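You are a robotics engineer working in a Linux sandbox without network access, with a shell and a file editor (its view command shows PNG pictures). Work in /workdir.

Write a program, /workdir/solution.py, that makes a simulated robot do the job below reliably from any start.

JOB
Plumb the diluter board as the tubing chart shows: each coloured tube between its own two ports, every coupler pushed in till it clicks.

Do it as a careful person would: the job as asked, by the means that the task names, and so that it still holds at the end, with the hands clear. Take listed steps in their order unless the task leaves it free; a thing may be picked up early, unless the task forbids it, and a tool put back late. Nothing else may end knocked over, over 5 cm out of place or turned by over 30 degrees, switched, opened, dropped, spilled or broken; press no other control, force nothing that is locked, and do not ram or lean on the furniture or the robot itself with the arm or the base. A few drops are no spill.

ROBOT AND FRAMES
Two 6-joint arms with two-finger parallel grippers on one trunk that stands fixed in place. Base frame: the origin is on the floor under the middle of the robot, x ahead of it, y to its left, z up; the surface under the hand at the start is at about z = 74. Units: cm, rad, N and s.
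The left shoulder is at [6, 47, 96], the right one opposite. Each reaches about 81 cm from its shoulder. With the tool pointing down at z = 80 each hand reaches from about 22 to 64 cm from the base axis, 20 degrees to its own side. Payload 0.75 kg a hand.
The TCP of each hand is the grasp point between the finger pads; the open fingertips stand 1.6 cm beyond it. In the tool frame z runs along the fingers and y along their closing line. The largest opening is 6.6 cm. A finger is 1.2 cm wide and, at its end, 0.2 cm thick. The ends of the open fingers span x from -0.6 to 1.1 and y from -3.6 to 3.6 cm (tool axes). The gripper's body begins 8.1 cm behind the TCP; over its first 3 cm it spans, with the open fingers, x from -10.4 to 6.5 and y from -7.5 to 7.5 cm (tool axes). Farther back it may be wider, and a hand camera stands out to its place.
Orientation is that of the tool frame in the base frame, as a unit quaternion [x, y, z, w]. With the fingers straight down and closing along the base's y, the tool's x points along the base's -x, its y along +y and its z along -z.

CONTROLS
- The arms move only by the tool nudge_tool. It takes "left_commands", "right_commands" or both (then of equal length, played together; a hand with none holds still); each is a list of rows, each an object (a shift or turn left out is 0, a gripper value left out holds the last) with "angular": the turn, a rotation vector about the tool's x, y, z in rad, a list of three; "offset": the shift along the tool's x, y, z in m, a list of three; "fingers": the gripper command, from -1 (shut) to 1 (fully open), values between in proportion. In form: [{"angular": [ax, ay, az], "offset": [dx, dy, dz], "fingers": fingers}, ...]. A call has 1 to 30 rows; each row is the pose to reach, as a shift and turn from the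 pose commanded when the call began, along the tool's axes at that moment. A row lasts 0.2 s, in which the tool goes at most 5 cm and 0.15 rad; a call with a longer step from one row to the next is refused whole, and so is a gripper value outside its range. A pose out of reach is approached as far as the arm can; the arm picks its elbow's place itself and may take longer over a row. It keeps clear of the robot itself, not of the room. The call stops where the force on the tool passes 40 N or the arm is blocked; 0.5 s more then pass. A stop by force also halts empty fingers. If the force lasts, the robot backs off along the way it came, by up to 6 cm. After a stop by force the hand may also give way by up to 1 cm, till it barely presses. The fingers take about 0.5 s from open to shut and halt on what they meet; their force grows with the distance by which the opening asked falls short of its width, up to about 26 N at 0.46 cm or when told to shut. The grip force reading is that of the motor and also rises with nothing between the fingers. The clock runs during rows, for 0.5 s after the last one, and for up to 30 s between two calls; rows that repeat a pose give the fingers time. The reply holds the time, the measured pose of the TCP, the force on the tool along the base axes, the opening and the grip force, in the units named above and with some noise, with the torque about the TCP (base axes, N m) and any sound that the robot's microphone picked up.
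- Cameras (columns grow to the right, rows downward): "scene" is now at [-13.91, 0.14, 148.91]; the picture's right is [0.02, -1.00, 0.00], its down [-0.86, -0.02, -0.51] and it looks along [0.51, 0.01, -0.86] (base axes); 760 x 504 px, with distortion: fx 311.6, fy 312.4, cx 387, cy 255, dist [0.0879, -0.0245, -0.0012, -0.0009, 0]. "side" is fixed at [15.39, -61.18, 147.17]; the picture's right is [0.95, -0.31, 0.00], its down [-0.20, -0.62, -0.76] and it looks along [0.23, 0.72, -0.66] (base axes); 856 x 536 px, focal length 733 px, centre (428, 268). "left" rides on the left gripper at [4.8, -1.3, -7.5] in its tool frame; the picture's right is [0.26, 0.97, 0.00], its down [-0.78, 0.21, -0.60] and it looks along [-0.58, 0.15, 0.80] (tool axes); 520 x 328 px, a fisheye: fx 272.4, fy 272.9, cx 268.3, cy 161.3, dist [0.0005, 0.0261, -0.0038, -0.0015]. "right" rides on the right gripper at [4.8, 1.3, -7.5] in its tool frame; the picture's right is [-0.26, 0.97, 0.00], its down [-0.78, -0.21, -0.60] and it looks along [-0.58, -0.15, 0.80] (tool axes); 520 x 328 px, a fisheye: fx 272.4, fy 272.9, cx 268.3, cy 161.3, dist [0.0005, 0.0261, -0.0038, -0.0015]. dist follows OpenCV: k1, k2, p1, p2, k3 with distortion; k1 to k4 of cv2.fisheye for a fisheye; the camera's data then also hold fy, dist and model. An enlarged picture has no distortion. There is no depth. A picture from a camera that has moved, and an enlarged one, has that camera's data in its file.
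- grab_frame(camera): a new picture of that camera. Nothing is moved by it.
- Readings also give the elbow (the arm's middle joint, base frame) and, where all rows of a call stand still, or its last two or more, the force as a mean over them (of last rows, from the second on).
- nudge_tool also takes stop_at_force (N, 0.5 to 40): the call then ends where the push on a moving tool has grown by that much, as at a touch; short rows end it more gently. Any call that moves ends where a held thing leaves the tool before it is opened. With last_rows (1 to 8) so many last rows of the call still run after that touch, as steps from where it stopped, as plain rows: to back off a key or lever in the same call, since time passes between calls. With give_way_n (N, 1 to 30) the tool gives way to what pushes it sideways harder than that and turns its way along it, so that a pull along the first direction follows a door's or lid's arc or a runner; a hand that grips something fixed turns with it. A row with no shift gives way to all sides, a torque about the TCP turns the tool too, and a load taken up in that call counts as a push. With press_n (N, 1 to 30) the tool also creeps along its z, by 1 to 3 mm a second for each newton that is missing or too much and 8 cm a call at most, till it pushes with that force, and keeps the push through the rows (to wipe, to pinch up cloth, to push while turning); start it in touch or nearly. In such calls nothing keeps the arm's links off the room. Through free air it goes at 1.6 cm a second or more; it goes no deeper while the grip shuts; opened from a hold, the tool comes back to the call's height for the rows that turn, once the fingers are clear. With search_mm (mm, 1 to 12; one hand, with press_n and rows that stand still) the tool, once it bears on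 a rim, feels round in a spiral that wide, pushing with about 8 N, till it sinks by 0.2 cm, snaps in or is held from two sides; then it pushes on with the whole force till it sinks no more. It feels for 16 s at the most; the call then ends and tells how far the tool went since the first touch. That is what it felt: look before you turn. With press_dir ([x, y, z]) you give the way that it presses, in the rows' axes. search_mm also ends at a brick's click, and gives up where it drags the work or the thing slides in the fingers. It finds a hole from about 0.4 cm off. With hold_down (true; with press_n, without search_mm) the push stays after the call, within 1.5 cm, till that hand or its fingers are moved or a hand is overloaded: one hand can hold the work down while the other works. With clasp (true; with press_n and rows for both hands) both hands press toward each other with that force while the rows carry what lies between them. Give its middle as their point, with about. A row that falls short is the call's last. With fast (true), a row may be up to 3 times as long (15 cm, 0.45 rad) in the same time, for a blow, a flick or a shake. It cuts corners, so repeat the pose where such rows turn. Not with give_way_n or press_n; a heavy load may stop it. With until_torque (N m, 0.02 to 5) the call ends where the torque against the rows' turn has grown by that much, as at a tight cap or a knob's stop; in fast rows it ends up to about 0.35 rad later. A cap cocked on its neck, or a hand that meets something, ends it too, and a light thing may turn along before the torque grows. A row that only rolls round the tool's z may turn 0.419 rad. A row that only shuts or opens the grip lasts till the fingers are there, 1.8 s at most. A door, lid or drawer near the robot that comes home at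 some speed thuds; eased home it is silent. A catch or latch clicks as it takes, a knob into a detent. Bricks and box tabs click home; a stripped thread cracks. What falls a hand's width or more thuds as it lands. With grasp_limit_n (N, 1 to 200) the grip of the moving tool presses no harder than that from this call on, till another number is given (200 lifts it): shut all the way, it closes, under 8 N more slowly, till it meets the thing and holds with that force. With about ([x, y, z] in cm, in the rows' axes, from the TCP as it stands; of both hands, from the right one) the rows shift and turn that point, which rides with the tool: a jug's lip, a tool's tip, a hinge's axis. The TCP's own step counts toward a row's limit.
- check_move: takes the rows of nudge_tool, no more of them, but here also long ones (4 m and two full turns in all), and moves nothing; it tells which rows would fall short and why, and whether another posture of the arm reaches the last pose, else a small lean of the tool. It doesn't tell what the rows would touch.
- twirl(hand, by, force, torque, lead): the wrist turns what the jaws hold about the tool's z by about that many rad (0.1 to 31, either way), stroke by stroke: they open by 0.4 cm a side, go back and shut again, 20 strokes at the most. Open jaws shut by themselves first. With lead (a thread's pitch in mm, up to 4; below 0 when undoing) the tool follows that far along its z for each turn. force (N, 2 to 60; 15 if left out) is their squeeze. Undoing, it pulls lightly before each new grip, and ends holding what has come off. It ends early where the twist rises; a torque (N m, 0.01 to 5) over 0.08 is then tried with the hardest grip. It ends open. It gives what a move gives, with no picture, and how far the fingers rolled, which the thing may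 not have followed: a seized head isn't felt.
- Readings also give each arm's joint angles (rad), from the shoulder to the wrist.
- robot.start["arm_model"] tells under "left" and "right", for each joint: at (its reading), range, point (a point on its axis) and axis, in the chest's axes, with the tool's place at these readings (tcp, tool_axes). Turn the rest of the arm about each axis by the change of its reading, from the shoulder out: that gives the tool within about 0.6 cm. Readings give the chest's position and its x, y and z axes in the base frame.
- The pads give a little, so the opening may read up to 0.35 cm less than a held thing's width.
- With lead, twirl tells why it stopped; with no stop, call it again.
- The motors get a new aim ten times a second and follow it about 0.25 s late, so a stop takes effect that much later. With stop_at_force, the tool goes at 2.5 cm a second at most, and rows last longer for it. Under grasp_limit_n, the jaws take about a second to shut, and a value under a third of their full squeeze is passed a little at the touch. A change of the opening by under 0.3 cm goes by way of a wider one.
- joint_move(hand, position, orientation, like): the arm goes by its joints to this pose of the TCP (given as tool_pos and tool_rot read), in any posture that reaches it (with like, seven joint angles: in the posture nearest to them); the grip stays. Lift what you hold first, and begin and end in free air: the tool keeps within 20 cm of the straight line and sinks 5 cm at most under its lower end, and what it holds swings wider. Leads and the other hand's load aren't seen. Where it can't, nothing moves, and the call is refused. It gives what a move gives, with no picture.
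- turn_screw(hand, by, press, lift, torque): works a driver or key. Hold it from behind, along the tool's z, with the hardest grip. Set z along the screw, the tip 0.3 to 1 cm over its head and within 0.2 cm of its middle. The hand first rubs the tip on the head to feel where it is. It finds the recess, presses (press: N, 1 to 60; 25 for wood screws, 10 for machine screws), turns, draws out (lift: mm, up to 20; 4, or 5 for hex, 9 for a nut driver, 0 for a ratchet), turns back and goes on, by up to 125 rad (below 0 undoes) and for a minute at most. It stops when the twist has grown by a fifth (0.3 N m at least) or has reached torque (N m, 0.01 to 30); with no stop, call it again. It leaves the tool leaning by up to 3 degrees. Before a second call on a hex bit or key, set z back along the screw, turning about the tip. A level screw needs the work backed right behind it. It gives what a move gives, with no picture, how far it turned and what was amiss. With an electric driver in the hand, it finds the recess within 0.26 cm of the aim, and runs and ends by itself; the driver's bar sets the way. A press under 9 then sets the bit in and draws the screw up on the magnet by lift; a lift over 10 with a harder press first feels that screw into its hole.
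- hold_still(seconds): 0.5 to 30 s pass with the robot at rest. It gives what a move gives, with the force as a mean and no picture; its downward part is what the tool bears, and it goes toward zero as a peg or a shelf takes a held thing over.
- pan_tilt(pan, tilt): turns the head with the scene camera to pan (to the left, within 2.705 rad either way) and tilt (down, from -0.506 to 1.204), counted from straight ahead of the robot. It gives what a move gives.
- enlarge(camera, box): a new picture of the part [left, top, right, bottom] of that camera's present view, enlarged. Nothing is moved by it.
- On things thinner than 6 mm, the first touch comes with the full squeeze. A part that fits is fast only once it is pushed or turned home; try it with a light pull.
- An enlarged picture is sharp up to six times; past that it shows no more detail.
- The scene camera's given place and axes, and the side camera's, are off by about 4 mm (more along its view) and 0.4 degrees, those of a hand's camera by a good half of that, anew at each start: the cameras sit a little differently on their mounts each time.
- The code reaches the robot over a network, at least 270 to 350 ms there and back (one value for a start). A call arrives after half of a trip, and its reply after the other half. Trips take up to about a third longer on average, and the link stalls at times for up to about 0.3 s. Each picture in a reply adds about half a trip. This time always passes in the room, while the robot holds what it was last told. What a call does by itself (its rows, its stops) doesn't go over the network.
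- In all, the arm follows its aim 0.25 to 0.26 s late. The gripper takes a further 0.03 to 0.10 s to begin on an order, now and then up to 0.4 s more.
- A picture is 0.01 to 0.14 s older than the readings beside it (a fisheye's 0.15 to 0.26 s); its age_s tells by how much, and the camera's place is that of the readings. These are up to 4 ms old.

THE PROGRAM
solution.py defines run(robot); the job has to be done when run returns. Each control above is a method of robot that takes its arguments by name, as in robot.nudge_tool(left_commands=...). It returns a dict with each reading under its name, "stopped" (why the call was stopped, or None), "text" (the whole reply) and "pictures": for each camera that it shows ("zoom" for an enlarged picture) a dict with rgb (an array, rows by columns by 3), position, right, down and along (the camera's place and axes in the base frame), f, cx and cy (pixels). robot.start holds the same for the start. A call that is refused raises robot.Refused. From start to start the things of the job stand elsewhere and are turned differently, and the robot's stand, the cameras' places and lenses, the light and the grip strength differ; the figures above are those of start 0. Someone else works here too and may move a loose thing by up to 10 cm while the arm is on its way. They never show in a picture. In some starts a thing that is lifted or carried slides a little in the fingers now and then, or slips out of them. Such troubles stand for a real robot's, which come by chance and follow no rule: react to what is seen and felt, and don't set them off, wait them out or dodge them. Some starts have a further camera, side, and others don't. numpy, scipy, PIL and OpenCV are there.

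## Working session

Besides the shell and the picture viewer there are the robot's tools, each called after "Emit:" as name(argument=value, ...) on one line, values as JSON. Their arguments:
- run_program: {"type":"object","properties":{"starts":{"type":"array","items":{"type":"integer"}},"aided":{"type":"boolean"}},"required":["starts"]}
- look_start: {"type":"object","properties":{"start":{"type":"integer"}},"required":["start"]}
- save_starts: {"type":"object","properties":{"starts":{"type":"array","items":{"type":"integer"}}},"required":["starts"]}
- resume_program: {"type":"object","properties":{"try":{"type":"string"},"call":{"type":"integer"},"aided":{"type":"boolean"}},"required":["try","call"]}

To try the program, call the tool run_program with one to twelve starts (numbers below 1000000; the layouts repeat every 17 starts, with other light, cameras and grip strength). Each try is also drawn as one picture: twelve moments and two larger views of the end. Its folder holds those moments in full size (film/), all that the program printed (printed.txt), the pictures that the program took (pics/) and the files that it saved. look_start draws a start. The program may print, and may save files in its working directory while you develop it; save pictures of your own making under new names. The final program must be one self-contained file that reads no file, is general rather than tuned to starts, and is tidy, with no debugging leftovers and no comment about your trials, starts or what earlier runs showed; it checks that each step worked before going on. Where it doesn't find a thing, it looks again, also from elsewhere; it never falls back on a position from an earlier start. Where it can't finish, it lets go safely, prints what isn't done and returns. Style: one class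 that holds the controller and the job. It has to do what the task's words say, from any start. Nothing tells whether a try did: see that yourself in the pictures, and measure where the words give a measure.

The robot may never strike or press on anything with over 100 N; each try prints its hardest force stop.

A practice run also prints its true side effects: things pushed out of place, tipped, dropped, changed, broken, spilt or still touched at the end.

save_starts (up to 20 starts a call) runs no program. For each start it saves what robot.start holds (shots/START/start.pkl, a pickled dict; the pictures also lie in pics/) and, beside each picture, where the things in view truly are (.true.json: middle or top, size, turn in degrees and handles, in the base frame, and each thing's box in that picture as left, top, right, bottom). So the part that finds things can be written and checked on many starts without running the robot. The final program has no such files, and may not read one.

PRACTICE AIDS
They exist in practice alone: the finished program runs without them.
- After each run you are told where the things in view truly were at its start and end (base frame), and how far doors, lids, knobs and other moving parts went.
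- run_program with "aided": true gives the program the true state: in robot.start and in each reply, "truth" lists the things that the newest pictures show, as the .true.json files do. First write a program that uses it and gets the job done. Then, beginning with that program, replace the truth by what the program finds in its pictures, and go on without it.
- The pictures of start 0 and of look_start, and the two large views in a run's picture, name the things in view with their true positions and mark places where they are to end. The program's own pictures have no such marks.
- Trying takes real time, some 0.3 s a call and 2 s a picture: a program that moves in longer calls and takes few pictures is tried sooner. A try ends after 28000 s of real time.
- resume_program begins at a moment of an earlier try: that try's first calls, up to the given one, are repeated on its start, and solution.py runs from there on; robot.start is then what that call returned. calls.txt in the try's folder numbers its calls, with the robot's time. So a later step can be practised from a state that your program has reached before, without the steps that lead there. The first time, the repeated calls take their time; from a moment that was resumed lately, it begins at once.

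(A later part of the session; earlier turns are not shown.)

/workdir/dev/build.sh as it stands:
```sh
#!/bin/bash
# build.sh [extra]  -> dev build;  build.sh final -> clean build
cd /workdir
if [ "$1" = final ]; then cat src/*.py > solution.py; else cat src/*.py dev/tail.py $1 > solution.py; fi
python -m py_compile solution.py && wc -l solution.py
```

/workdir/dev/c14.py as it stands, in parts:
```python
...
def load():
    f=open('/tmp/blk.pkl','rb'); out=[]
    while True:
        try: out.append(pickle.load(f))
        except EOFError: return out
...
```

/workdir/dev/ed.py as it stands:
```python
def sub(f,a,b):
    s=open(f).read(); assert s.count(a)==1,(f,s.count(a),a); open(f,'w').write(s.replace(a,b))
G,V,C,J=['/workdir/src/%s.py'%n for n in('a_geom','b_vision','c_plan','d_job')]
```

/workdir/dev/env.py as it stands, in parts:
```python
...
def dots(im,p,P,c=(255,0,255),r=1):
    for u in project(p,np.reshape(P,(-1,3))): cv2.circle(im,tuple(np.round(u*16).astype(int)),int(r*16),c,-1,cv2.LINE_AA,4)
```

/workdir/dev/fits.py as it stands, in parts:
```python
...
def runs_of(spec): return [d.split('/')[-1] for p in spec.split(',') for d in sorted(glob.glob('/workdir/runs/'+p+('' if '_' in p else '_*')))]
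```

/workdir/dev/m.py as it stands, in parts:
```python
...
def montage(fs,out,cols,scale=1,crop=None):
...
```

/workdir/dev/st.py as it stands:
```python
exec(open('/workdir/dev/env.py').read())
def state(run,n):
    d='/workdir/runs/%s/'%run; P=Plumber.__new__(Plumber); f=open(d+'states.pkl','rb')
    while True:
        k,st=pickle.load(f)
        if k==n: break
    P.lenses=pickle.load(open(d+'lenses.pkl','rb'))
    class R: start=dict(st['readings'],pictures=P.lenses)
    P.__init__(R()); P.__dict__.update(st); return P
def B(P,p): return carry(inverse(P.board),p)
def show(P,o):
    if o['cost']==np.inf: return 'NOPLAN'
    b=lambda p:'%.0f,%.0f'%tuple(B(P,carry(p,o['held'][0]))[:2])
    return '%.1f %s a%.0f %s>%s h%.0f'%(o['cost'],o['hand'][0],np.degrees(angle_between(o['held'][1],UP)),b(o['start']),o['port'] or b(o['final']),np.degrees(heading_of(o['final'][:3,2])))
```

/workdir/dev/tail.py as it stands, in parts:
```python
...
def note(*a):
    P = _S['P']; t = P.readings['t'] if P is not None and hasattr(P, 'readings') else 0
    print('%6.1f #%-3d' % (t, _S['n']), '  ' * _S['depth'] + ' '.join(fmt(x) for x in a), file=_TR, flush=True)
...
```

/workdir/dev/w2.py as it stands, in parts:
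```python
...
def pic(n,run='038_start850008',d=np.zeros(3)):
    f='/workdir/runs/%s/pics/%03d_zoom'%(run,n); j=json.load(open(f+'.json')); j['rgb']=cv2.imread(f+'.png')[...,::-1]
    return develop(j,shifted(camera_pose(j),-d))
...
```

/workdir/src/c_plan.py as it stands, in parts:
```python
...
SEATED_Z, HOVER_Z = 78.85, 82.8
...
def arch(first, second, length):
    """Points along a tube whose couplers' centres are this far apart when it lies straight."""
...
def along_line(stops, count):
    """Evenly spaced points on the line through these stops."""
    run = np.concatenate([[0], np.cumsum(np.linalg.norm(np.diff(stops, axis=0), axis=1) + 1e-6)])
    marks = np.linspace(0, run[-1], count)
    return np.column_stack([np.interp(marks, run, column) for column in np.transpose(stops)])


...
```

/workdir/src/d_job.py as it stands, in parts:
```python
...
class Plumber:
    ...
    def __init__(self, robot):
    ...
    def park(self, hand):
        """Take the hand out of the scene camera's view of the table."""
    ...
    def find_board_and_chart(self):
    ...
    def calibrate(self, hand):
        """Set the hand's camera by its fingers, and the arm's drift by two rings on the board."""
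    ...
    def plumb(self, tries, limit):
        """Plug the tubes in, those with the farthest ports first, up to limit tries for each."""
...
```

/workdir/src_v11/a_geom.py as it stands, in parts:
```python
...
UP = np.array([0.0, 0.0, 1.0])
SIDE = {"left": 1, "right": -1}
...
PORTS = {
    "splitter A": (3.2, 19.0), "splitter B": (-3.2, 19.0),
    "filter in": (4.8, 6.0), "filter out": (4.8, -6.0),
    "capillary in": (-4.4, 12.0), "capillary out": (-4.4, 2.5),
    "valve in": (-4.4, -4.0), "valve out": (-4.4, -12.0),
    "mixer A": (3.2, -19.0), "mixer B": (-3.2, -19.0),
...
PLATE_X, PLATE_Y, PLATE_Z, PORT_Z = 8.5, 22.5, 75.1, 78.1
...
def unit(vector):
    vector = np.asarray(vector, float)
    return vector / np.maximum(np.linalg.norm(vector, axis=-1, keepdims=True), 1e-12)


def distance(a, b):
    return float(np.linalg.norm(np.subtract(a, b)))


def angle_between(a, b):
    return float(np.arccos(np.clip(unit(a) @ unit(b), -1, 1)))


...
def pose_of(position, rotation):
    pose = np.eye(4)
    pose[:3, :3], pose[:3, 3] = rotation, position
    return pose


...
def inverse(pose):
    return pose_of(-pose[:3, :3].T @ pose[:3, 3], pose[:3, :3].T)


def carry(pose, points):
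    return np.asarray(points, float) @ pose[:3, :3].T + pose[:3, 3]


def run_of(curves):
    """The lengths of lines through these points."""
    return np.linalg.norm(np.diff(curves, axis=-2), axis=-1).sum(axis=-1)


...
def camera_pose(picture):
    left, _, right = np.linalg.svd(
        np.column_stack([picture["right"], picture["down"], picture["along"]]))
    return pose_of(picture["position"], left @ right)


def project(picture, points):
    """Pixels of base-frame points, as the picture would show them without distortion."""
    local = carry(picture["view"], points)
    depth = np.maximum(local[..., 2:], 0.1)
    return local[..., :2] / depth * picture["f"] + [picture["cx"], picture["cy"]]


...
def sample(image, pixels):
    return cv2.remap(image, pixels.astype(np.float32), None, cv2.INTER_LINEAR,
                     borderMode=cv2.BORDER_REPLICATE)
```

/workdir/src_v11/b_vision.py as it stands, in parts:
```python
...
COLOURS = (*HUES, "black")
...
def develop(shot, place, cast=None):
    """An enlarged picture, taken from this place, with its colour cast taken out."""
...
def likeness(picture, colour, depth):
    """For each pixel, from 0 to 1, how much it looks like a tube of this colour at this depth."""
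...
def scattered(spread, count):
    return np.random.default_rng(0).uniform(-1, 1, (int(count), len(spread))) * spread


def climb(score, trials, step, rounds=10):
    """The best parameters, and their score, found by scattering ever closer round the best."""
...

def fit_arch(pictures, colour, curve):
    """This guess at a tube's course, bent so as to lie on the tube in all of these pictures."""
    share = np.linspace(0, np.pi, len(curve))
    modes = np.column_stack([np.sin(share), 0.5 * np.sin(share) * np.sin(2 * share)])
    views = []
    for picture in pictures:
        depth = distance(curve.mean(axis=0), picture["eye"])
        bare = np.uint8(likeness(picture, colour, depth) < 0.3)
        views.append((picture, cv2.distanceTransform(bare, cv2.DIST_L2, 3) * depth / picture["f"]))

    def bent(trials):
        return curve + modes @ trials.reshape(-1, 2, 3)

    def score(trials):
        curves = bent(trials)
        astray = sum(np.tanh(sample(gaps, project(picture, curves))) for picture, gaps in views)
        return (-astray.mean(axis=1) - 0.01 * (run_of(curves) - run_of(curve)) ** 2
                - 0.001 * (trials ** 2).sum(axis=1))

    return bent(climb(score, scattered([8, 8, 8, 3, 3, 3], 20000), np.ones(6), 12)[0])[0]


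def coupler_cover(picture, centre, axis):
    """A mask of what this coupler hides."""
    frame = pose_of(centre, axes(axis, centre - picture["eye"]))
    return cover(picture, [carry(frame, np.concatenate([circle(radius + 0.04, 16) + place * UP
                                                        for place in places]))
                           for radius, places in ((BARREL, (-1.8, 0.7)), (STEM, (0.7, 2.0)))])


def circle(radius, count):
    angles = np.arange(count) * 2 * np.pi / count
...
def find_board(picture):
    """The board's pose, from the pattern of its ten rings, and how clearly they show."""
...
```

View /workdir/view/a.png

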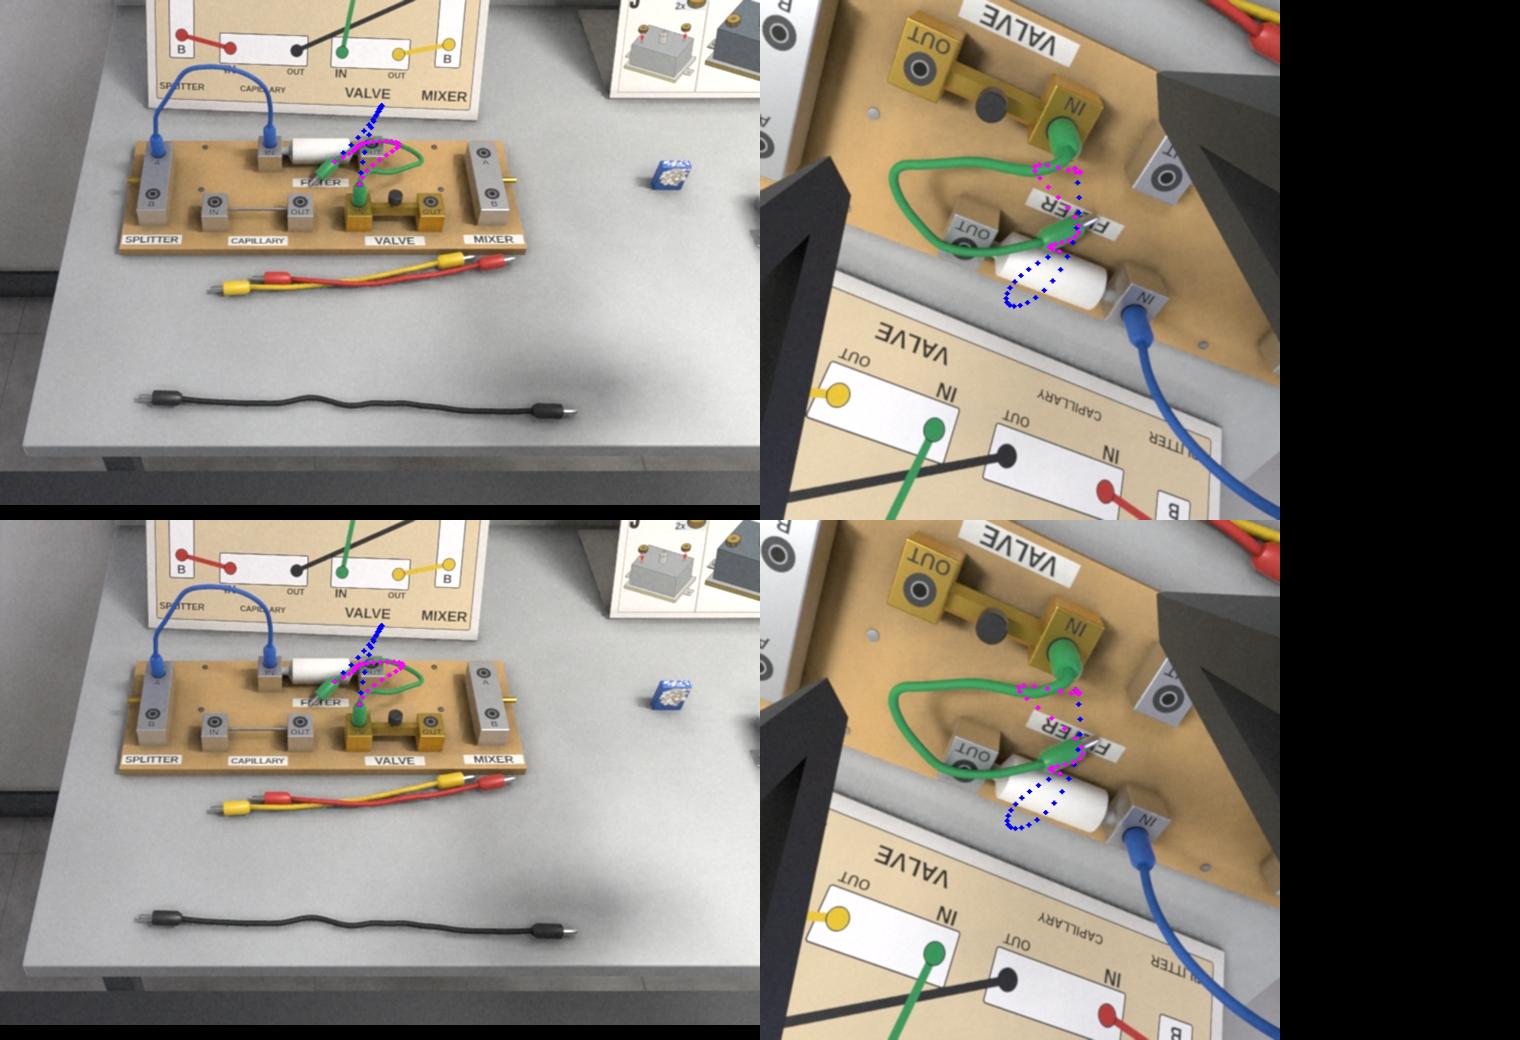

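```bash
cd /workdir && python - <<'E'
exec(open('dev/ed.py').read())
sub(V,'''    """This guess at a tube's course, bent so as to lie on the tube in all of these pictures."""
    share = np.linspace(0, np.pi, len(curve))
''','''    """This guess at a tube's course, toppled and bent so as to lie on it in all these pictures."""
    chord = unit(curve[-1] - curve[0])
    aside = np.cross(chord, curve - curve[0])
    rise = np.cross(aside, chord)
    share = np.linspace(0, np.pi, len(curve))
''')
sub(V,'''        return curve + modes @ trials.reshape(-1, 2, 3)
''','''        topple, bends = trials[:, :1, None] / 4, trials[:, 1:].reshape(-1, 2, 3)
        return curve + (np.cos(topple) - 1) * rise + np.sin(topple) * aside + modes @ bends
''')
sub(V,'''    return bent(climb(score, scattered([8, 8, 8, 3, 3, 3], 20000), np.ones(6), 12)[0])[0]
''','''    fits = [climb(score, scattered([1.5, 6, 6, 6, 3, 3, 3], 6000) + topple * np.eye(7)[0],
                  np.ones(7), 12) for topple in (-6, -3, 0, 3, 6)]
    return bent(max(fits, key=lambda fit: fit[1])[0][None])[0]
''')
E
python dev/w2.py | tail -22; cat dev/fits.py
```

```text
 shift 20.6 r a52 -0,-0>-22,-4 h-0 1.3794283866882324
311 [(array([ 1.48, -0.46, 76.87]), array([ 0.07,  0.53, -0.84]))]
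 plug 32.0 r a52 1,-0>filter out h70 [array([-13.,  -5.,  83.]), array([ 4., -8., 83.])]
 shift 24.5 l a70 1,-0>-21,2 h-20 1.4523084163665771
[[-4.4  -4.   80.95]
 [-5.33 -5.27 84.87]
 [-5.63 -7.24 87.05]
 [-5.65 -7.83 88.16]
 [-5.43 -6.5  88.44]
 [-4.64 -4.69 87.69]
 [-2.99 -3.86 85.65]
 [-0.76 -3.5  82.47]
 [ 1.33 -1.58 78.64]]
[[-4.4  -4.   80.95]
 [-5.49 -5.1  84.98]
 [-5.91 -6.96 87.41]
 [-5.92 -7.57 88.54]
 [-5.56 -6.36 88.56]
 [-4.61 -4.67 87.54]
 [-2.91 -3.87 85.48]
 [-0.74 -3.47 82.47]
 [ 1.33 -1.58 78.64]]
exec(open('/workdir/dev/j1.py').read().split("if __name__")[0])
def pic(run,i):
    lens,png,place,cast,truth,rd,drift,board=pickle.load(open('/workdir/runs/%s/dbg/%03d.pkl'%(run,i),'rb'))
    p=develop(dict(lens,rgb=cv2.imdecode(png,1)),place,cast); p.update(id=i,truth=truth,rd=rd,drift=drift,board=board); return p
def fits(run):
    f=open('/workdir/runs/%s/dbg/fits.pkl'%run,'rb')
    while True:
        try: name,i,a,r=pickle.load(f)
        except EOFError: return
        a=[cv2.imdecode(x,0).astype(np.float32)/255 if isinstance(x,np.ndarray) and x.dtype==np.uint8 else x for x in a]
        yield name,i,a,r
def toolof(p):
    h=min(SIDE,key=lambda h:distance(p['rd'][h+'_tool_pos'],p['eye'])); return h,shifted(T(p['rd'],h),-p['drift'][h])
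def crop(im,p,P,half,scale):
    u=project(p,P); M=np.float32([[scale,0,half*scale-u[0]*scale],[0,scale,half*scale-u[1]*scale]])
    return cv2.warpAffine(im,M,(2*half*scale,2*half*scale),flags=cv2.INTER_CUBIC),M
_CAST={}
def recast(run,i):
    """the logged picture, developed with the cast that the present code would have found"""
    if run not in _CAST:
        c=_CAST[run]={}
        for f in sorted(glob.glob('/workdir/runs/%s/dbg/[0-9]*.pkl'%run))[:14]:
            lens,png,place,cast,truth,rd,drift,board=pickle.load(open(f,'rb'))
            h='scene' if place[2,3]>140 else min(SIDE,key=lambda h:distance(rd[h+'_tool_pos'],place[:3,3]))
            if h not in c: c[h]=grey_cast(cv2.imdecode(png,1))
    lens,png,place,cast,truth,rd,drift,board=pickle.load(open('/workdir/runs/%s/dbg/%03d.pkl'%(run,i),'rb'))
    h='scene' if place[2,3]>140 else min(SIDE,key=lambda h:distance(rd[h+'_tool_pos'],place[:3,3]))
    p=develop(dict(lens,rgb=cv2.imdecode(png,1)),place,_CAST[run].get(h,cast)); p.update(id=i,truth=truth,rd=rd,drift=drift,board=board); return p
def runs_of(spec): return [d.split('/')[-1] for p in spec.split(',') for d in sorted(glob.glob('/workdir/runs/'+p+('' if '_' in p else '_*')))]
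```

View /workdir/view/a.png

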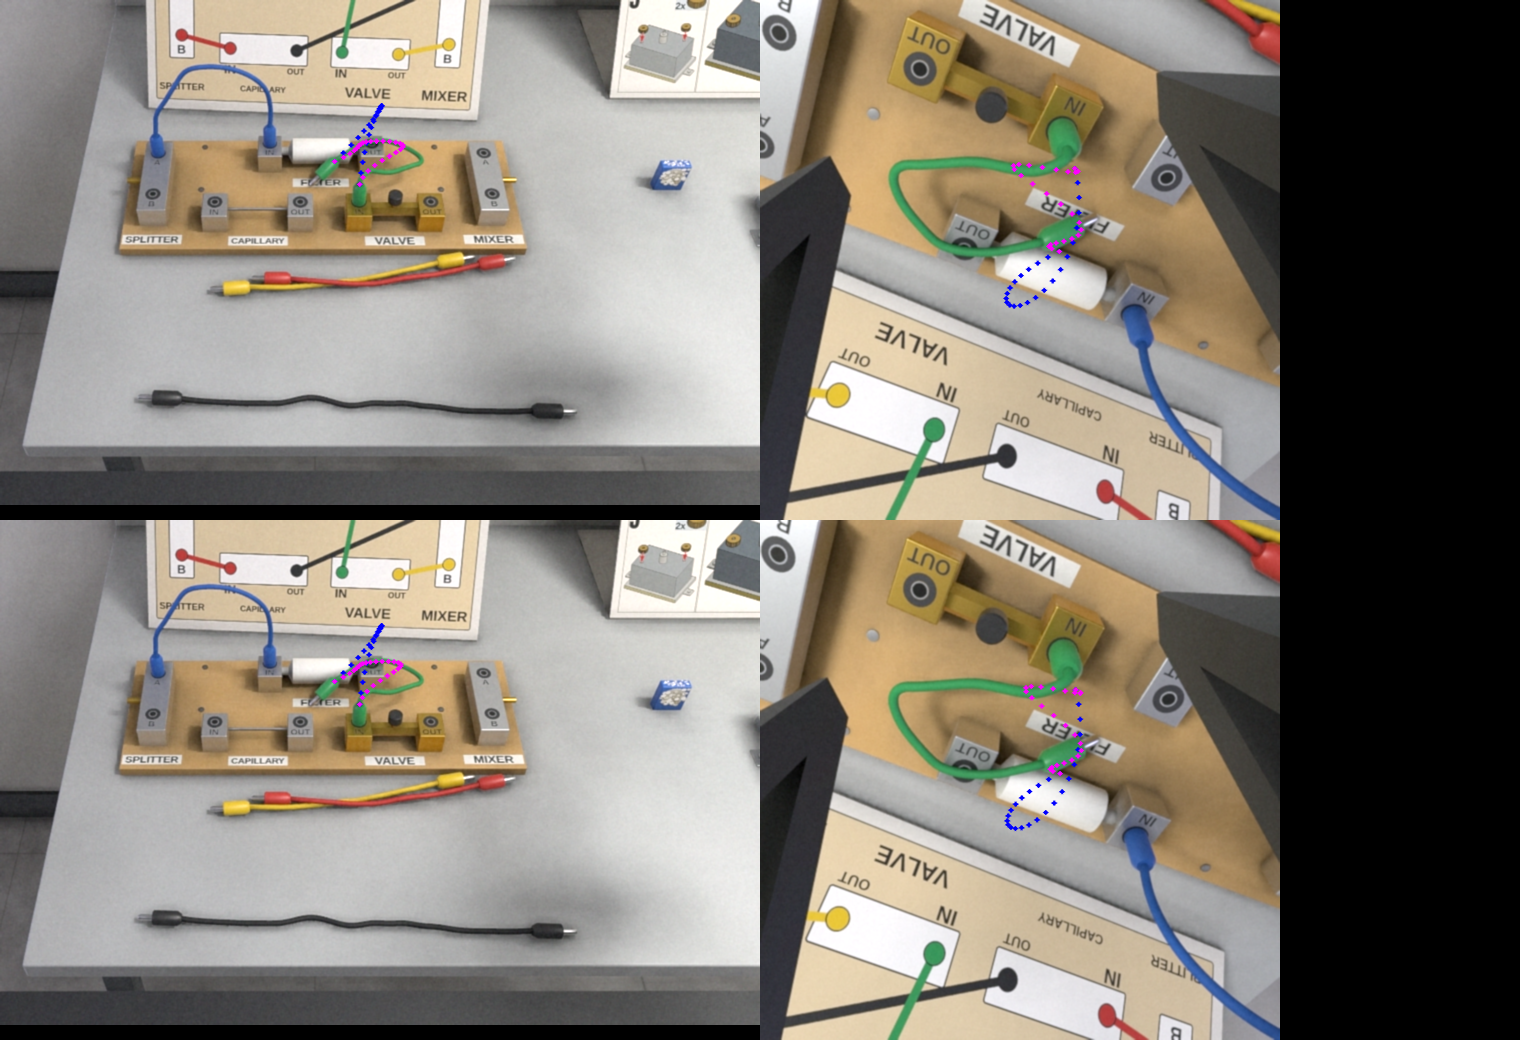

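```bash
cd /workdir && python - <<'E'
exec(open('dev/ed.py').read())
s=open(V).read(); a=s.index('def fit_arch('); b=s.index('def coupler_cover(')
new='''def fit_arch(pictures, colour, curve):
    """This guess at a tube's course, toppled and bent so as to lie on it in all these pictures."""
    chord = unit(curve[-1] - curve[0])
    aside = np.cross(chord, curve - curve[0])
    rise = np.cross(aside, chord)
    share = np.linspace(0, np.pi, len(curve))
    modes = np.column_stack([np.sin(share), 0.5 * np.sin(2 * share)])
    views = []
    for picture in pictures:
        depth = distance(curve.mean(axis=0), picture["eye"])
        bare, cm = np.uint8(likeness(picture, colour, depth) < 0.3), depth / picture["f"]
        views.append((picture, cm, 1 - 1.5 * np.tanh(cv2.distanceTransform(bare, cv2.DIST_L2, 3) * cm)))

    def bent(trials):
        topple, bends = trials[:, :1, None] / 4, trials[:, 1:].reshape(-1, 2, 3)
        return curve + (np.cos(topple) - 1) * rise + np.sin(topple) * aside + modes @ bends

    def score(trials):
        curves, traced = bent(trials), 0
        for picture, cm, on_tube in views:
            pixels = project(picture, curves)
            steps = np.linalg.norm(np.gradient(pixels, axis=1), axis=-1) * cm
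            traced += (np.minimum(steps, 1.5) * sample(on_tube, pixels)).sum(axis=1)
        return traced - 0.3 * (run_of(curves) - run_of(curve)) ** 2 - 0.02 * (trials ** 2).sum(axis=1)

    fits = [climb(score, scattered([1.5, 6, 6, 6, 4, 4, 4], 6000) + topple * np.eye(7)[0],
                  np.ones(7), 12) for topple in (-6, -3, 0, 3, 6)]
    return bent(max(fits, key=lambda fit: fit[1])[0][None])[0]


'''
open(V,'w').write(s[:a]+new+s[b:])
E
python dev/w2.py | tail -18; cp view/a.png view/b.png
cat > dev/w3.py <<'E'
exec(open('/workdir/dev/fits.py').read())
ims=[]
for run in runs_of('034,035,036'):
    for name,i,a,r in fits(run):
        if name!='arch': continue
        ps=[pic(run,k) for k in a[0]]; t=time.time(); n=fit_arch(ps,a[1],a[2])
        tm=[np.array(x['centre']) for x in ps[0]['truth'] or [] if x['name']==a[1]+' tube']
        print(run,i,a[1],'old-new',np.linalg.norm(n-r,axis=1)[[13,15,17,19]],'true mid gap old/new',[round(float(np.linalg.norm(c-tm[0],axis=1).min()),1) for c in (r,n)] if tm else None,'%.1fs'%(time.time()-t))
        for p in ps:
            im=bgr(p); dots(im,p,r,(255,0,0),2); dots(im,p,n,(255,0,255),2)
            u=project(p,np.concatenate([r,n])); c=(u.min(0)+u.max(0))/2; h=(u.max(0)-u.min(0)).max()/2*1.25+10
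            ims.append(cv2.warpAffine(im,np.float32([[130/h,0,130-c[0]*130/h],[0,130/h,130-c[1]*130/h]]),(260,260),flags=cv2.INTER_CUBIC))
montage(ims,'/workdir/view/a.png',6)
E
python dev/w3.py
```

```text
[[ -4.4   -4.    80.95]
 [ -2.94  -8.62  81.71]
 [ -1.29 -11.4   81.45]
 [  0.59 -11.9   80.76]
 [  2.41 -10.51  80.02]
 [  3.63  -8.2   79.4 ]
 [  3.82  -5.89  78.94]
 [  2.92  -3.87  78.67]
 [  1.33  -1.58  78.64]]
[[ -4.4   -4.    80.95]
 [ -2.87  -8.66  81.64]
 [ -1.16 -11.4   81.32]
 [  0.77 -11.81  80.58]
 [  2.61 -10.32  79.81]
 [  3.83  -7.94  79.18]
 [  3.98  -5.63  78.75]
 [  3.    -3.71  78.55]
 [  1.33  -1.58  78.64]]
034_start68004 2 green old-new [0.29 0.35 0.42 0.56] true mid gap old/new [5.3, 5.1] 0.1s
034_start68004 13 green old-new [1.91 2.18 2.26 2.09] true mid gap old/new [5.5, 4.0] 0.1s
035_start10 20 blue old-new [1.53 2.01 2.05 1.67] true mid gap old/new [1.4, 1.9] 0.2s
035_start10 43 green old-new [2.65 3.11 3.15 2.7 ] true mid gap old/new [1.3, 1.3] 0.2s
035_start10 72 black old-new [2.07 2.64 2.73 2.27] true mid gap old/new [2.4, 1.7] 0.2s
035_start10 103 yellow old-new [4.72 4.3  3.93 3.39] true mid gap old/new [1.6, 1.7] 0.2s
035_start10 131 red old-new [1.85 2.27 2.41 2.09] true mid gap old/new [1.5, 1.5] 0.2s
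035_start3 22 blue old-new [0.89 1.19 1.12 0.76] true mid gap old/new [1.9, 1.9] 0.2s
035_start3 47 green old-new [2.13 2.2  2.2  2.  ] true mid gap old/new [1.9, 1.9] 0.2s
035_start3 69 black old-new [3.96 4.31 4.09 3.2 ] true mid gap old/new [3.3, 3.8] 0.2s
035_start3 96 yellow old-new [3.68 2.72 2.   1.54] true mid gap old/new [2.7, 2.0] 0.2s
035_start3 122 red old-new [0.6  0.77 0.74 0.54] true mid gap old/new [0.6, 0.7] 0.2s
035_start68004 21 blue old-new [2.75 3.53 3.5  2.68] true mid gap old/new [2.2, 3.3] 0.2s
035_start68004 51 green old-new [8.42 8.83 8.25 6.52] true mid gap old/new [3.3, 4.8] 0.2s
035_start68004 84 black old-new [1.84 2.07 1.95 1.5 ] true mid gap old/new [2.4, 2.8] 0.2s
035_start68004 113 red old-new [2.61 2.72 2.63 2.25] true mid gap old/new [1.9, 1.1] 0.2s
035_start68004 145 yellow old-new [1.52 1.6  1.58 1.39] true mid gap old/new [2.2, 2.0] 0.2s
035_start7 18 blue old-new [0.76 0.63 0.65 0.73] true mid gap old/new [2.9, 2.5] 0.2s
035_start7 41 green old-new [1.06 1.11 1.02 0.84] true mid gap old/new [2.5, 2.4] 0.2s
035_start7 71 black old-new [5.51 5.8  5.38 4.2 ] true mid gap old/new [1.7, 0.8] 0.2s
035_start7 87 black old-new [1.26 0.36 0.17 0.28] true mid gap old/new [3.9, 3.3] 0.2s
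035_start7 100 black old-new [0.56 0.26 0.61 0.78] true mid gap old/new [2.8, 2.7] 0.2s
035_start7 118 black old-new [0.89 0.35 0.41 0.34] true mid gap old/new [4.1, 4.0] 0.2s
035_start7 134 red old-new [1.9  1.86 1.6  1.14] true mid gap old/new [1.6, 2.1] 0.2s
035_start7 160 yellow old-new [3.76 3.28 2.85 2.34] true mid gap old/new [1.9, 1.0] 0.2s
036_start14 93 black old-new [1.43 1.73 1.68 1.27] true mid gap old/new [2.0, 2.4] 0.2s
036_start8 64 green old-new [2.33 2.29 2.23 1.97] true mid gap old/new [2.5, 2.5] 0.2s
036_start8 96 black old-new [2.29 2.92 3.08 2.71] true mid gap old/new [2.4, 1.5] 0.2s
```

View /workdir/view/b.png

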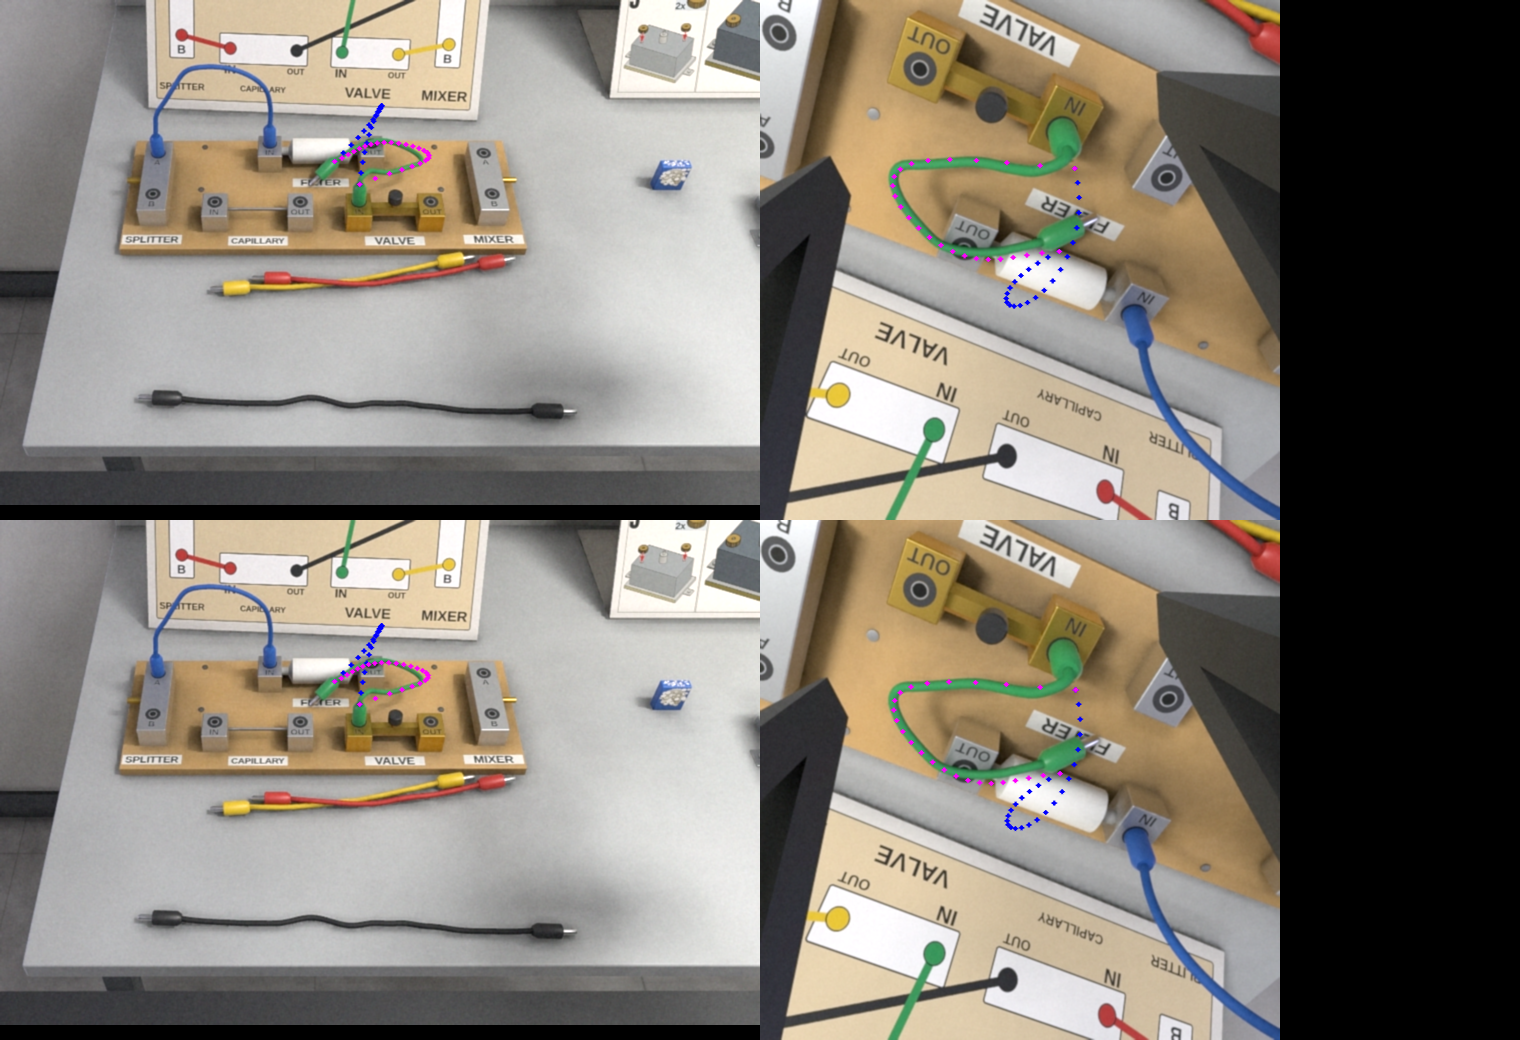

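View /workdir/view/a.png

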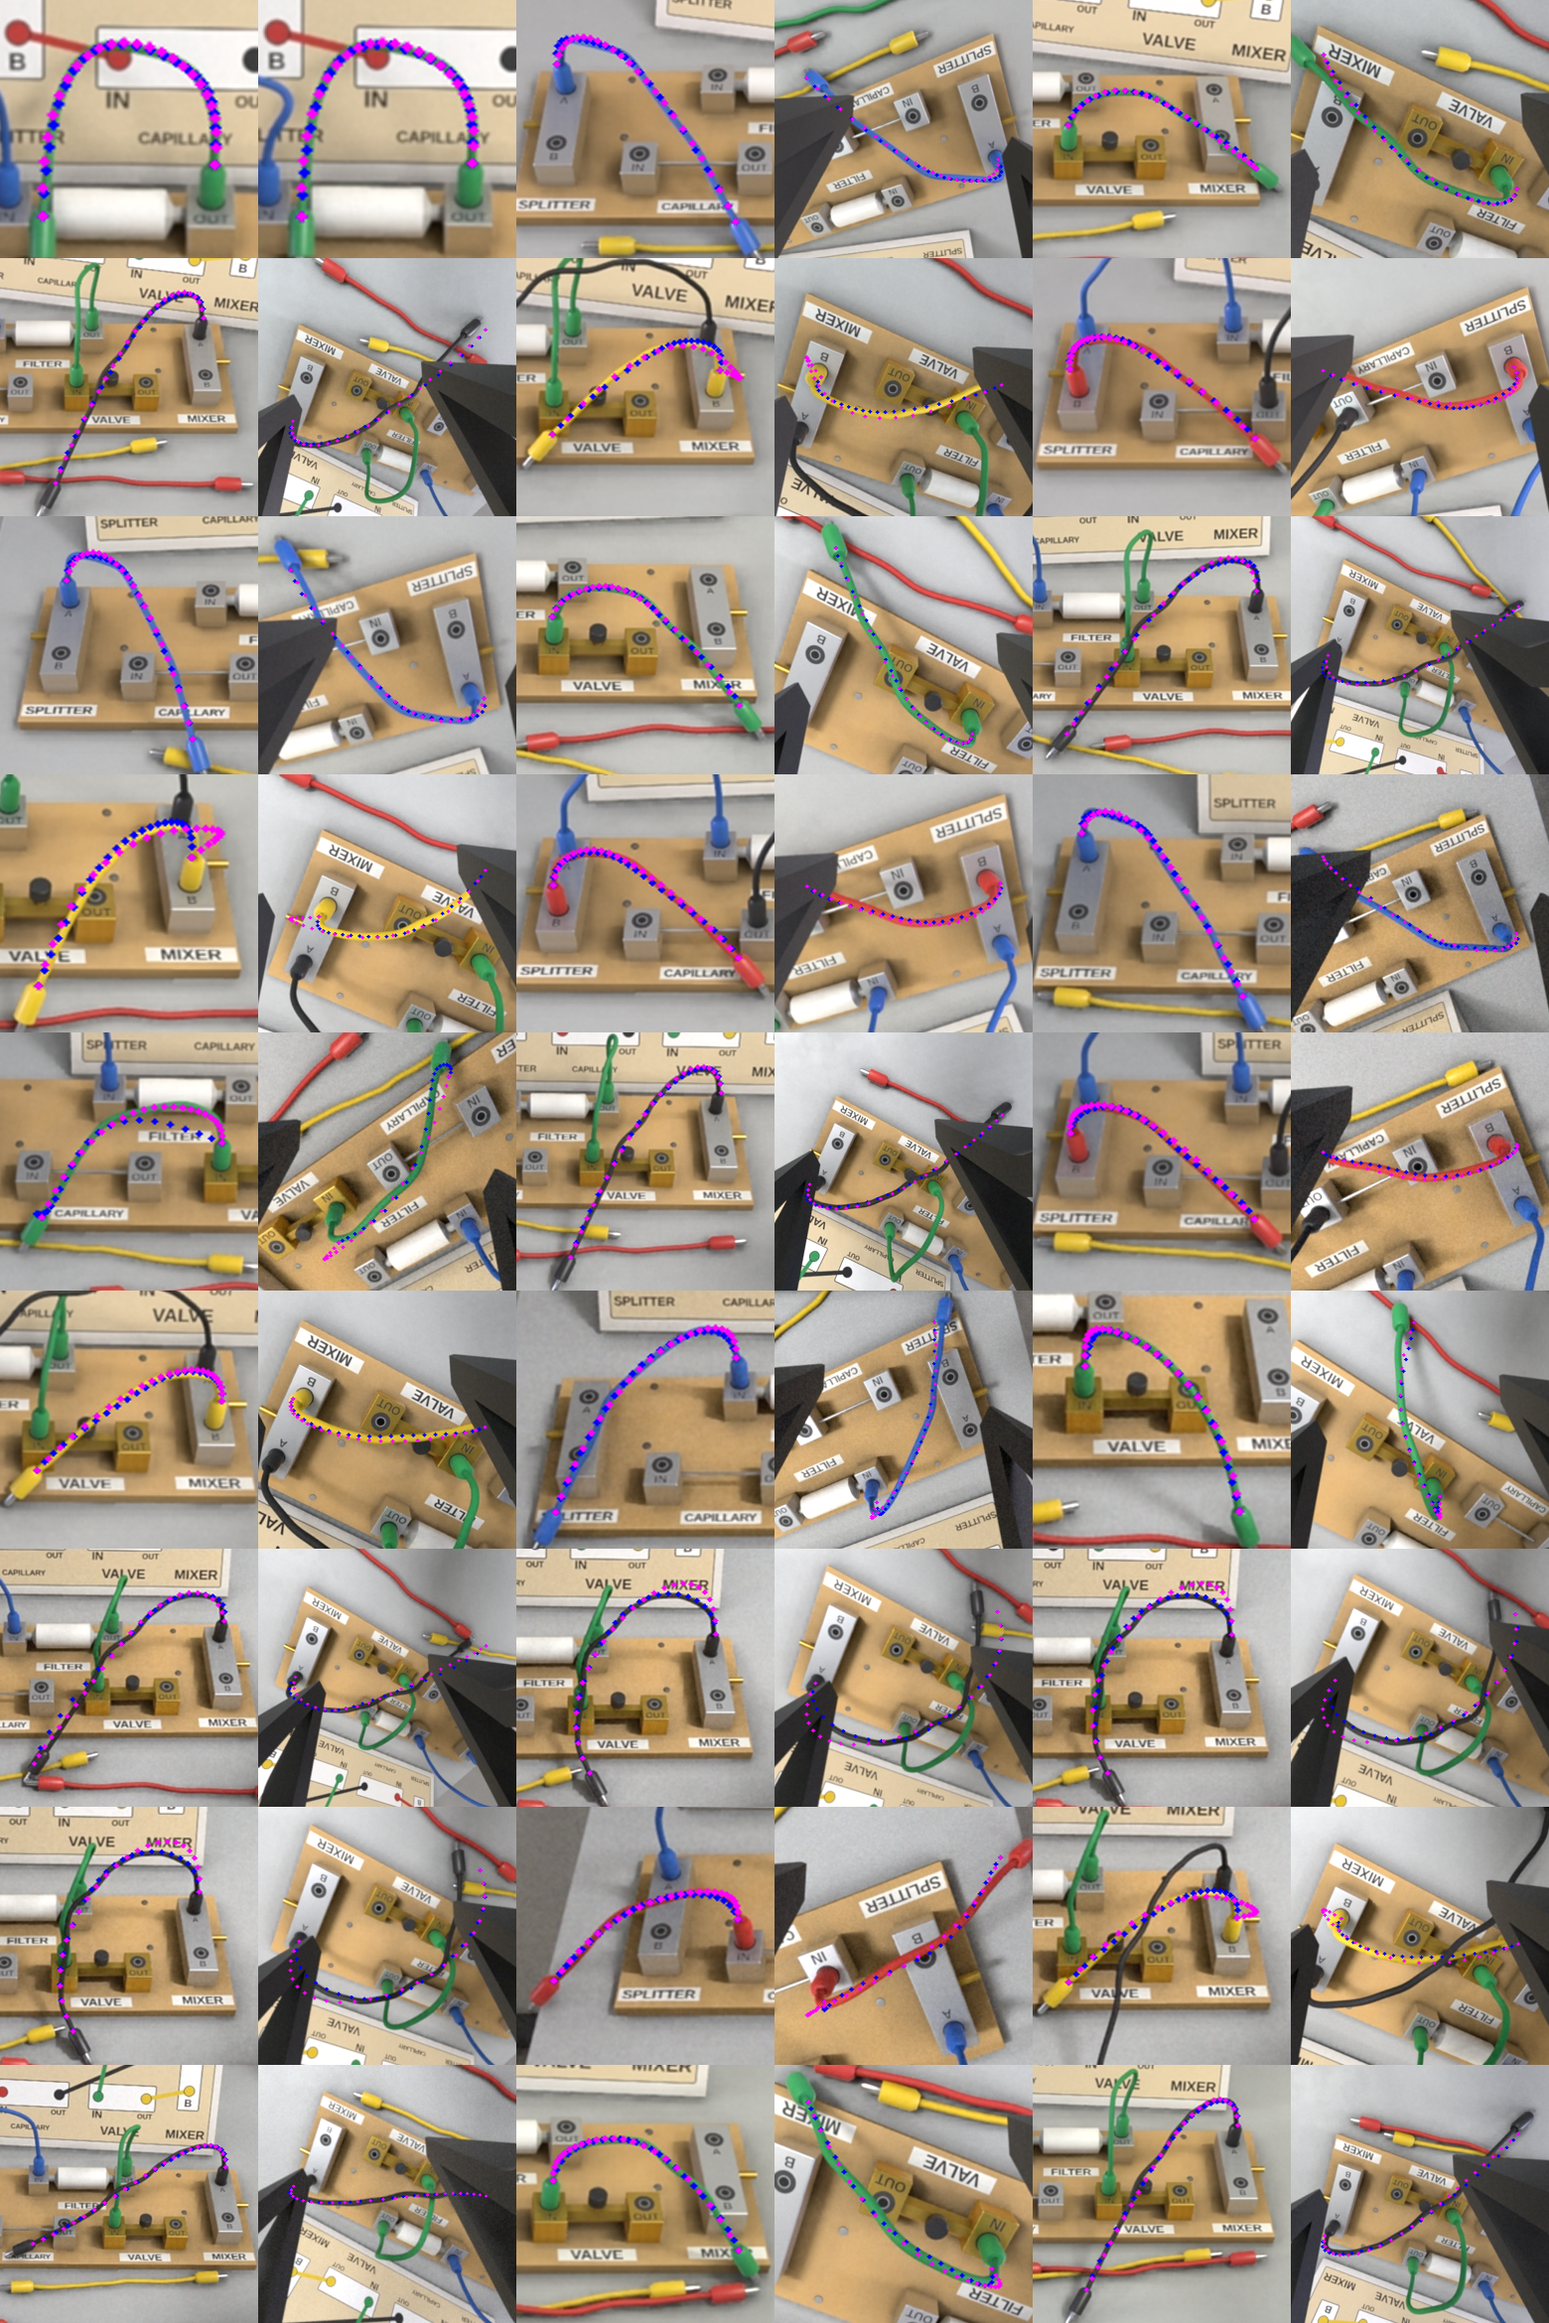

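```bash
cd /workdir && cat > dev/w4.py <<'E'
exec(open('/workdir/dev/fits.py').read())
import json
def variant(pictures, colour, curve, mode2, wl, wr, cap, base, pen):
    chord = unit(curve[-1] - curve[0]); aside = np.cross(chord, curve - curve[0]); rise = np.cross(aside, chord)
    share = np.linspace(0, np.pi, len(curve))
    modes = np.column_stack([np.sin(share), 0.5 * np.sin(2 * share)*(np.sin(share) if mode2 else 1)])
    views = []
    for picture in pictures:
        depth = distance(curve.mean(axis=0), picture["eye"])
        bare, cm = np.uint8(likeness(picture, colour, depth) < 0.3), depth / picture["f"]
        views.append((picture, cm, np.tanh(cv2.distanceTransform(bare, cv2.DIST_L2, 3) * cm)))
    def bent(trials):
        topple, bends = trials[:, :1, None] / 4, trials[:, 1:].reshape(-1, 2, 3)
        return curve + (np.cos(topple) - 1) * rise + np.sin(topple) * aside + modes @ bends
    def score(trials):
        curves, traced = bent(trials), 0
        for picture, cm, off in views:
            pixels = project(picture, curves)
            steps = np.linalg.norm(np.gradient(pixels, axis=1), axis=-1) * cm
            o=sample(off, pixels)
            traced += (np.minimum(steps, cap) * (1-pen*o) - base*o).sum(axis=1)
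        return traced - wl * (run_of(curves) - run_of(curve)) ** 2 - wr * (trials ** 2).sum(axis=1)
    fits = [climb(score, scattered([1.5, 6, 6, 6, 4, 4, 4], 6000) + topple * np.eye(7)[0], np.ones(7), 12) for topple in (-6, -3, 0, 3, 6)]
    return bent(max(fits, key=lambda fit: fit[1])[0][None])[0]
cases=[]
for run in runs_of('034,035,036'):
    L=list(fits(run))
    for k,(name,i,a,r) in enumerate(L):
        if name!='arch': continue
        t=[x[3] for x in itertools.takewhile(lambda x:x[0]=='tube',L[k+1:]) if x[3]]
        if len(t)>1: cases.append(([pic(run,j) for j in a[0]],a[1],a[2],r,t[-1]))
def jp(n):
    f='/workdir/runs/038_start850008/pics/%03d_zoom'%n; j=json.load(open(f+'.json')); j['rgb']=cv2.imread(f+'.png')[...,::-1]; return develop(j,camera_pose(j))
board=pose_of([55.91,-3.75,0],np.eye(3)); lp=[jp(312),jp(317)]
board=find_board(jp(9))[0]
lc=arch((carry(board,[-4.4,-4,SEATED_Z]),-UP),(carry(board,[1.48,-.46,76.87]),np.array([.07,.53,-.84])),26.9)
def ev(c,t):
    d=along_line(c,200); k=np.linalg.norm(d-t[0],axis=1).argmin(); k=np.clip(k,5,194)
    return distance(d[k],t[0]),np.degrees(angle_between(d[k+5]-d[k-5],t[1]))
def rep(name,cs):
    e=np.array([ev(c,x[4]) for c,x in zip(cs,cases)]); return '%s n=%d dist mean %.2f max %.2f ang mean %.0f max %.0f'%(name,len(e),e[:,0].mean(),e[:,0].max(),e[:,1].mean(),e[:,1].max())
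print(rep('old',[x[3] for x in cases]))
for v in [(0,.3,.02,1.5,0,1.5),(1,.3,.02,1.5,0,1.5),(1,.3,.02,1.5,1,1.5),(0,.3,.02,1.5,1,1.5),(1,.3,.02,1.5,2,0),(0,.3,.02,1.5,2,0),(1,.1,.02,1.5,2,0),(0,.1,.02,1.5,2,0),(0,.1,.04,1.5,2,0),(0,.15,.02,1.0,2,0),(0,.1,.02,0.8,2,0)]:
    print(rep(v,[variant(*x[:3],*v) for x in cases]),'loop mid',carry(inverse(board),along_line(variant(lp,'green',lc,*v),25))[12],flush=True)
E
python dev/w4.py
```

```text
old n=28 dist mean 1.35 max 3.69 ang mean 8 max 57
(0, 0.3, 0.02, 1.5, 0, 1.5) n=28 dist mean 1.27 max 3.39 ang mean 7 max 15 loop mid [  1.61 -11.26  80.34]
(1, 0.3, 0.02, 1.5, 0, 1.5) n=28 dist mean 1.28 max 4.48 ang mean 8 max 17 loop mid [  1.51 -11.39  79.41]
(1, 0.3, 0.02, 1.5, 1, 1.5) n=28 dist mean 1.37 max 4.38 ang mean 8 max 16 loop mid [  1.81 -11.07  79.58]
(0, 0.3, 0.02, 1.5, 1, 1.5) n=28 dist mean 1.58 max 4.42 ang mean 12 max 117 loop mid [  2.1  -11.03  79.48]
(1, 0.3, 0.02, 1.5, 2, 0) n=28 dist mean 1.45 max 4.55 ang mean 11 max 85 loop mid [  1.51 -10.72  79.89]
(0, 0.3, 0.02, 1.5, 2, 0) n=28 dist mean 1.41 max 4.58 ang mean 12 max 122 loop mid [  2.03 -11.04  79.43]
(1, 0.1, 0.02, 1.5, 2, 0) n=28 dist mean 1.41 max 4.53 ang mean 10 max 70 loop mid [  1.64 -11.46  79.12]
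(0, 0.1, 0.02, 1.5, 2, 0) n=28 dist mean 1.58 max 4.58 ang mean 12 max 135 loop mid [  1.99 -11.11  79.3 ]
(0, 0.1, 0.04, 1.5, 2, 0) n=28 dist mean 1.53 max 4.66 ang mean 11 max 125 loop mid [  1.71 -11.1   79.75]
(0, 0.15, 0.02, 1.0, 2, 0) n=28 dist mean 1.72 max 4.76 ang mean 9 max 28 loop mid [  1.96 -10.81  79.52]
(0, 0.1, 0.02, 0.8, 2, 0) n=28 dist mean 1.93 max 4.51 ang mean 7 max 18 loop mid [  1.85 -11.15  79.37]
```

```bash
cd /workdir && python - <<'E'
exec(open('dev/ed.py').read())
sub(V,'''        bare, cm = np.uint8(likeness(picture, colour, depth) < 0.3), depth / picture["f"]
        views.append((picture, cm, 1 - 1.5 * np.tanh(cv2.distanceTransform(bare, cv2.DIST_L2, 3) * cm)))
''','''        bare, scale = np.uint8(likeness(picture, colour, depth) < 0.3), picture["f"] / depth
        on_tube = 1 - 1.5 * np.tanh(cv2.distanceTransform(bare, cv2.DIST_L2, 3) / scale)
        views.append((picture, scale, on_tube))
''')
sub(V,'''        for picture, cm, on_tube in views:
            pixels = project(picture, curves)
            steps = np.linalg.norm(np.gradient(pixels, axis=1), axis=-1) * cm
''','''        for picture, scale, on_tube in views:
            pixels = project(picture, curves)
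            steps = np.linalg.norm(np.gradient(pixels, axis=1), axis=-1) / scale
''')
sub(V,'''        return traced - 0.3 * (run_of(curves) - run_of(curve)) ** 2 - 0.02 * (trials ** 2).sum(axis=1)
''','''        return (traced - 0.3 * (run_of(curves) - run_of(curve)) ** 2
                - 0.02 * (trials ** 2).sum(axis=1))
''')
sub(V,'''    return bent(max(fits, key=lambda fit: fit[1])[0][None])[0]
''','''    best, _ = max(fits, key=lambda fit: fit[1])
    return along_line(bent(best[None])[0], len(curve))
''')
E
cat > dev/r38.py <<'E'

RESUME=('038_start850008',CALL) if 'CALL' in globals() else ('038_start850008',0)
def DEV_RUN(P):
    robot=P.robot
    lenses={c:robot.grab_frame(camera=c)['pictures'][c] for c in ('scene','left','right')}
    class R: start=dict(robot.start,pictures=lenses)
    P.__init__(R()); P.robot=robot
    P.find_board_and_chart()
    keep=dict(PORTS); full=dict(PORTS)
    port0=P.port
    P.port=lambda name,z=PORT_Z: port0('capillary in' if name=='splitter A' else name,z)
    P.seated={'splitter A':'blue','filter in':'blue','valve in':'green'}
    for h in SIDE: P.calibrate(h); P.park(h)
    del P.port
    note('drift',P.drift)
    P.length.update(blue=29.9,green=26.9,red=24.9,yellow=25.0,black=37.8)
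    tries=dict.fromkeys(COLOURS,99); tries['green']=0
    P.plumb(tries,9)
E
dev/build.sh dev/r38.py; awk 'length>100' src/*.py; sed -n 266,270p runs/038_start850008/calls.txt
```

```text
2047 solution.py
266 628.5 s nudge_tool
267 629.9 s nudge_tool
268 630.1 s enlarge
269 633.2 s enlarge
270 634.4 s joint_move
```

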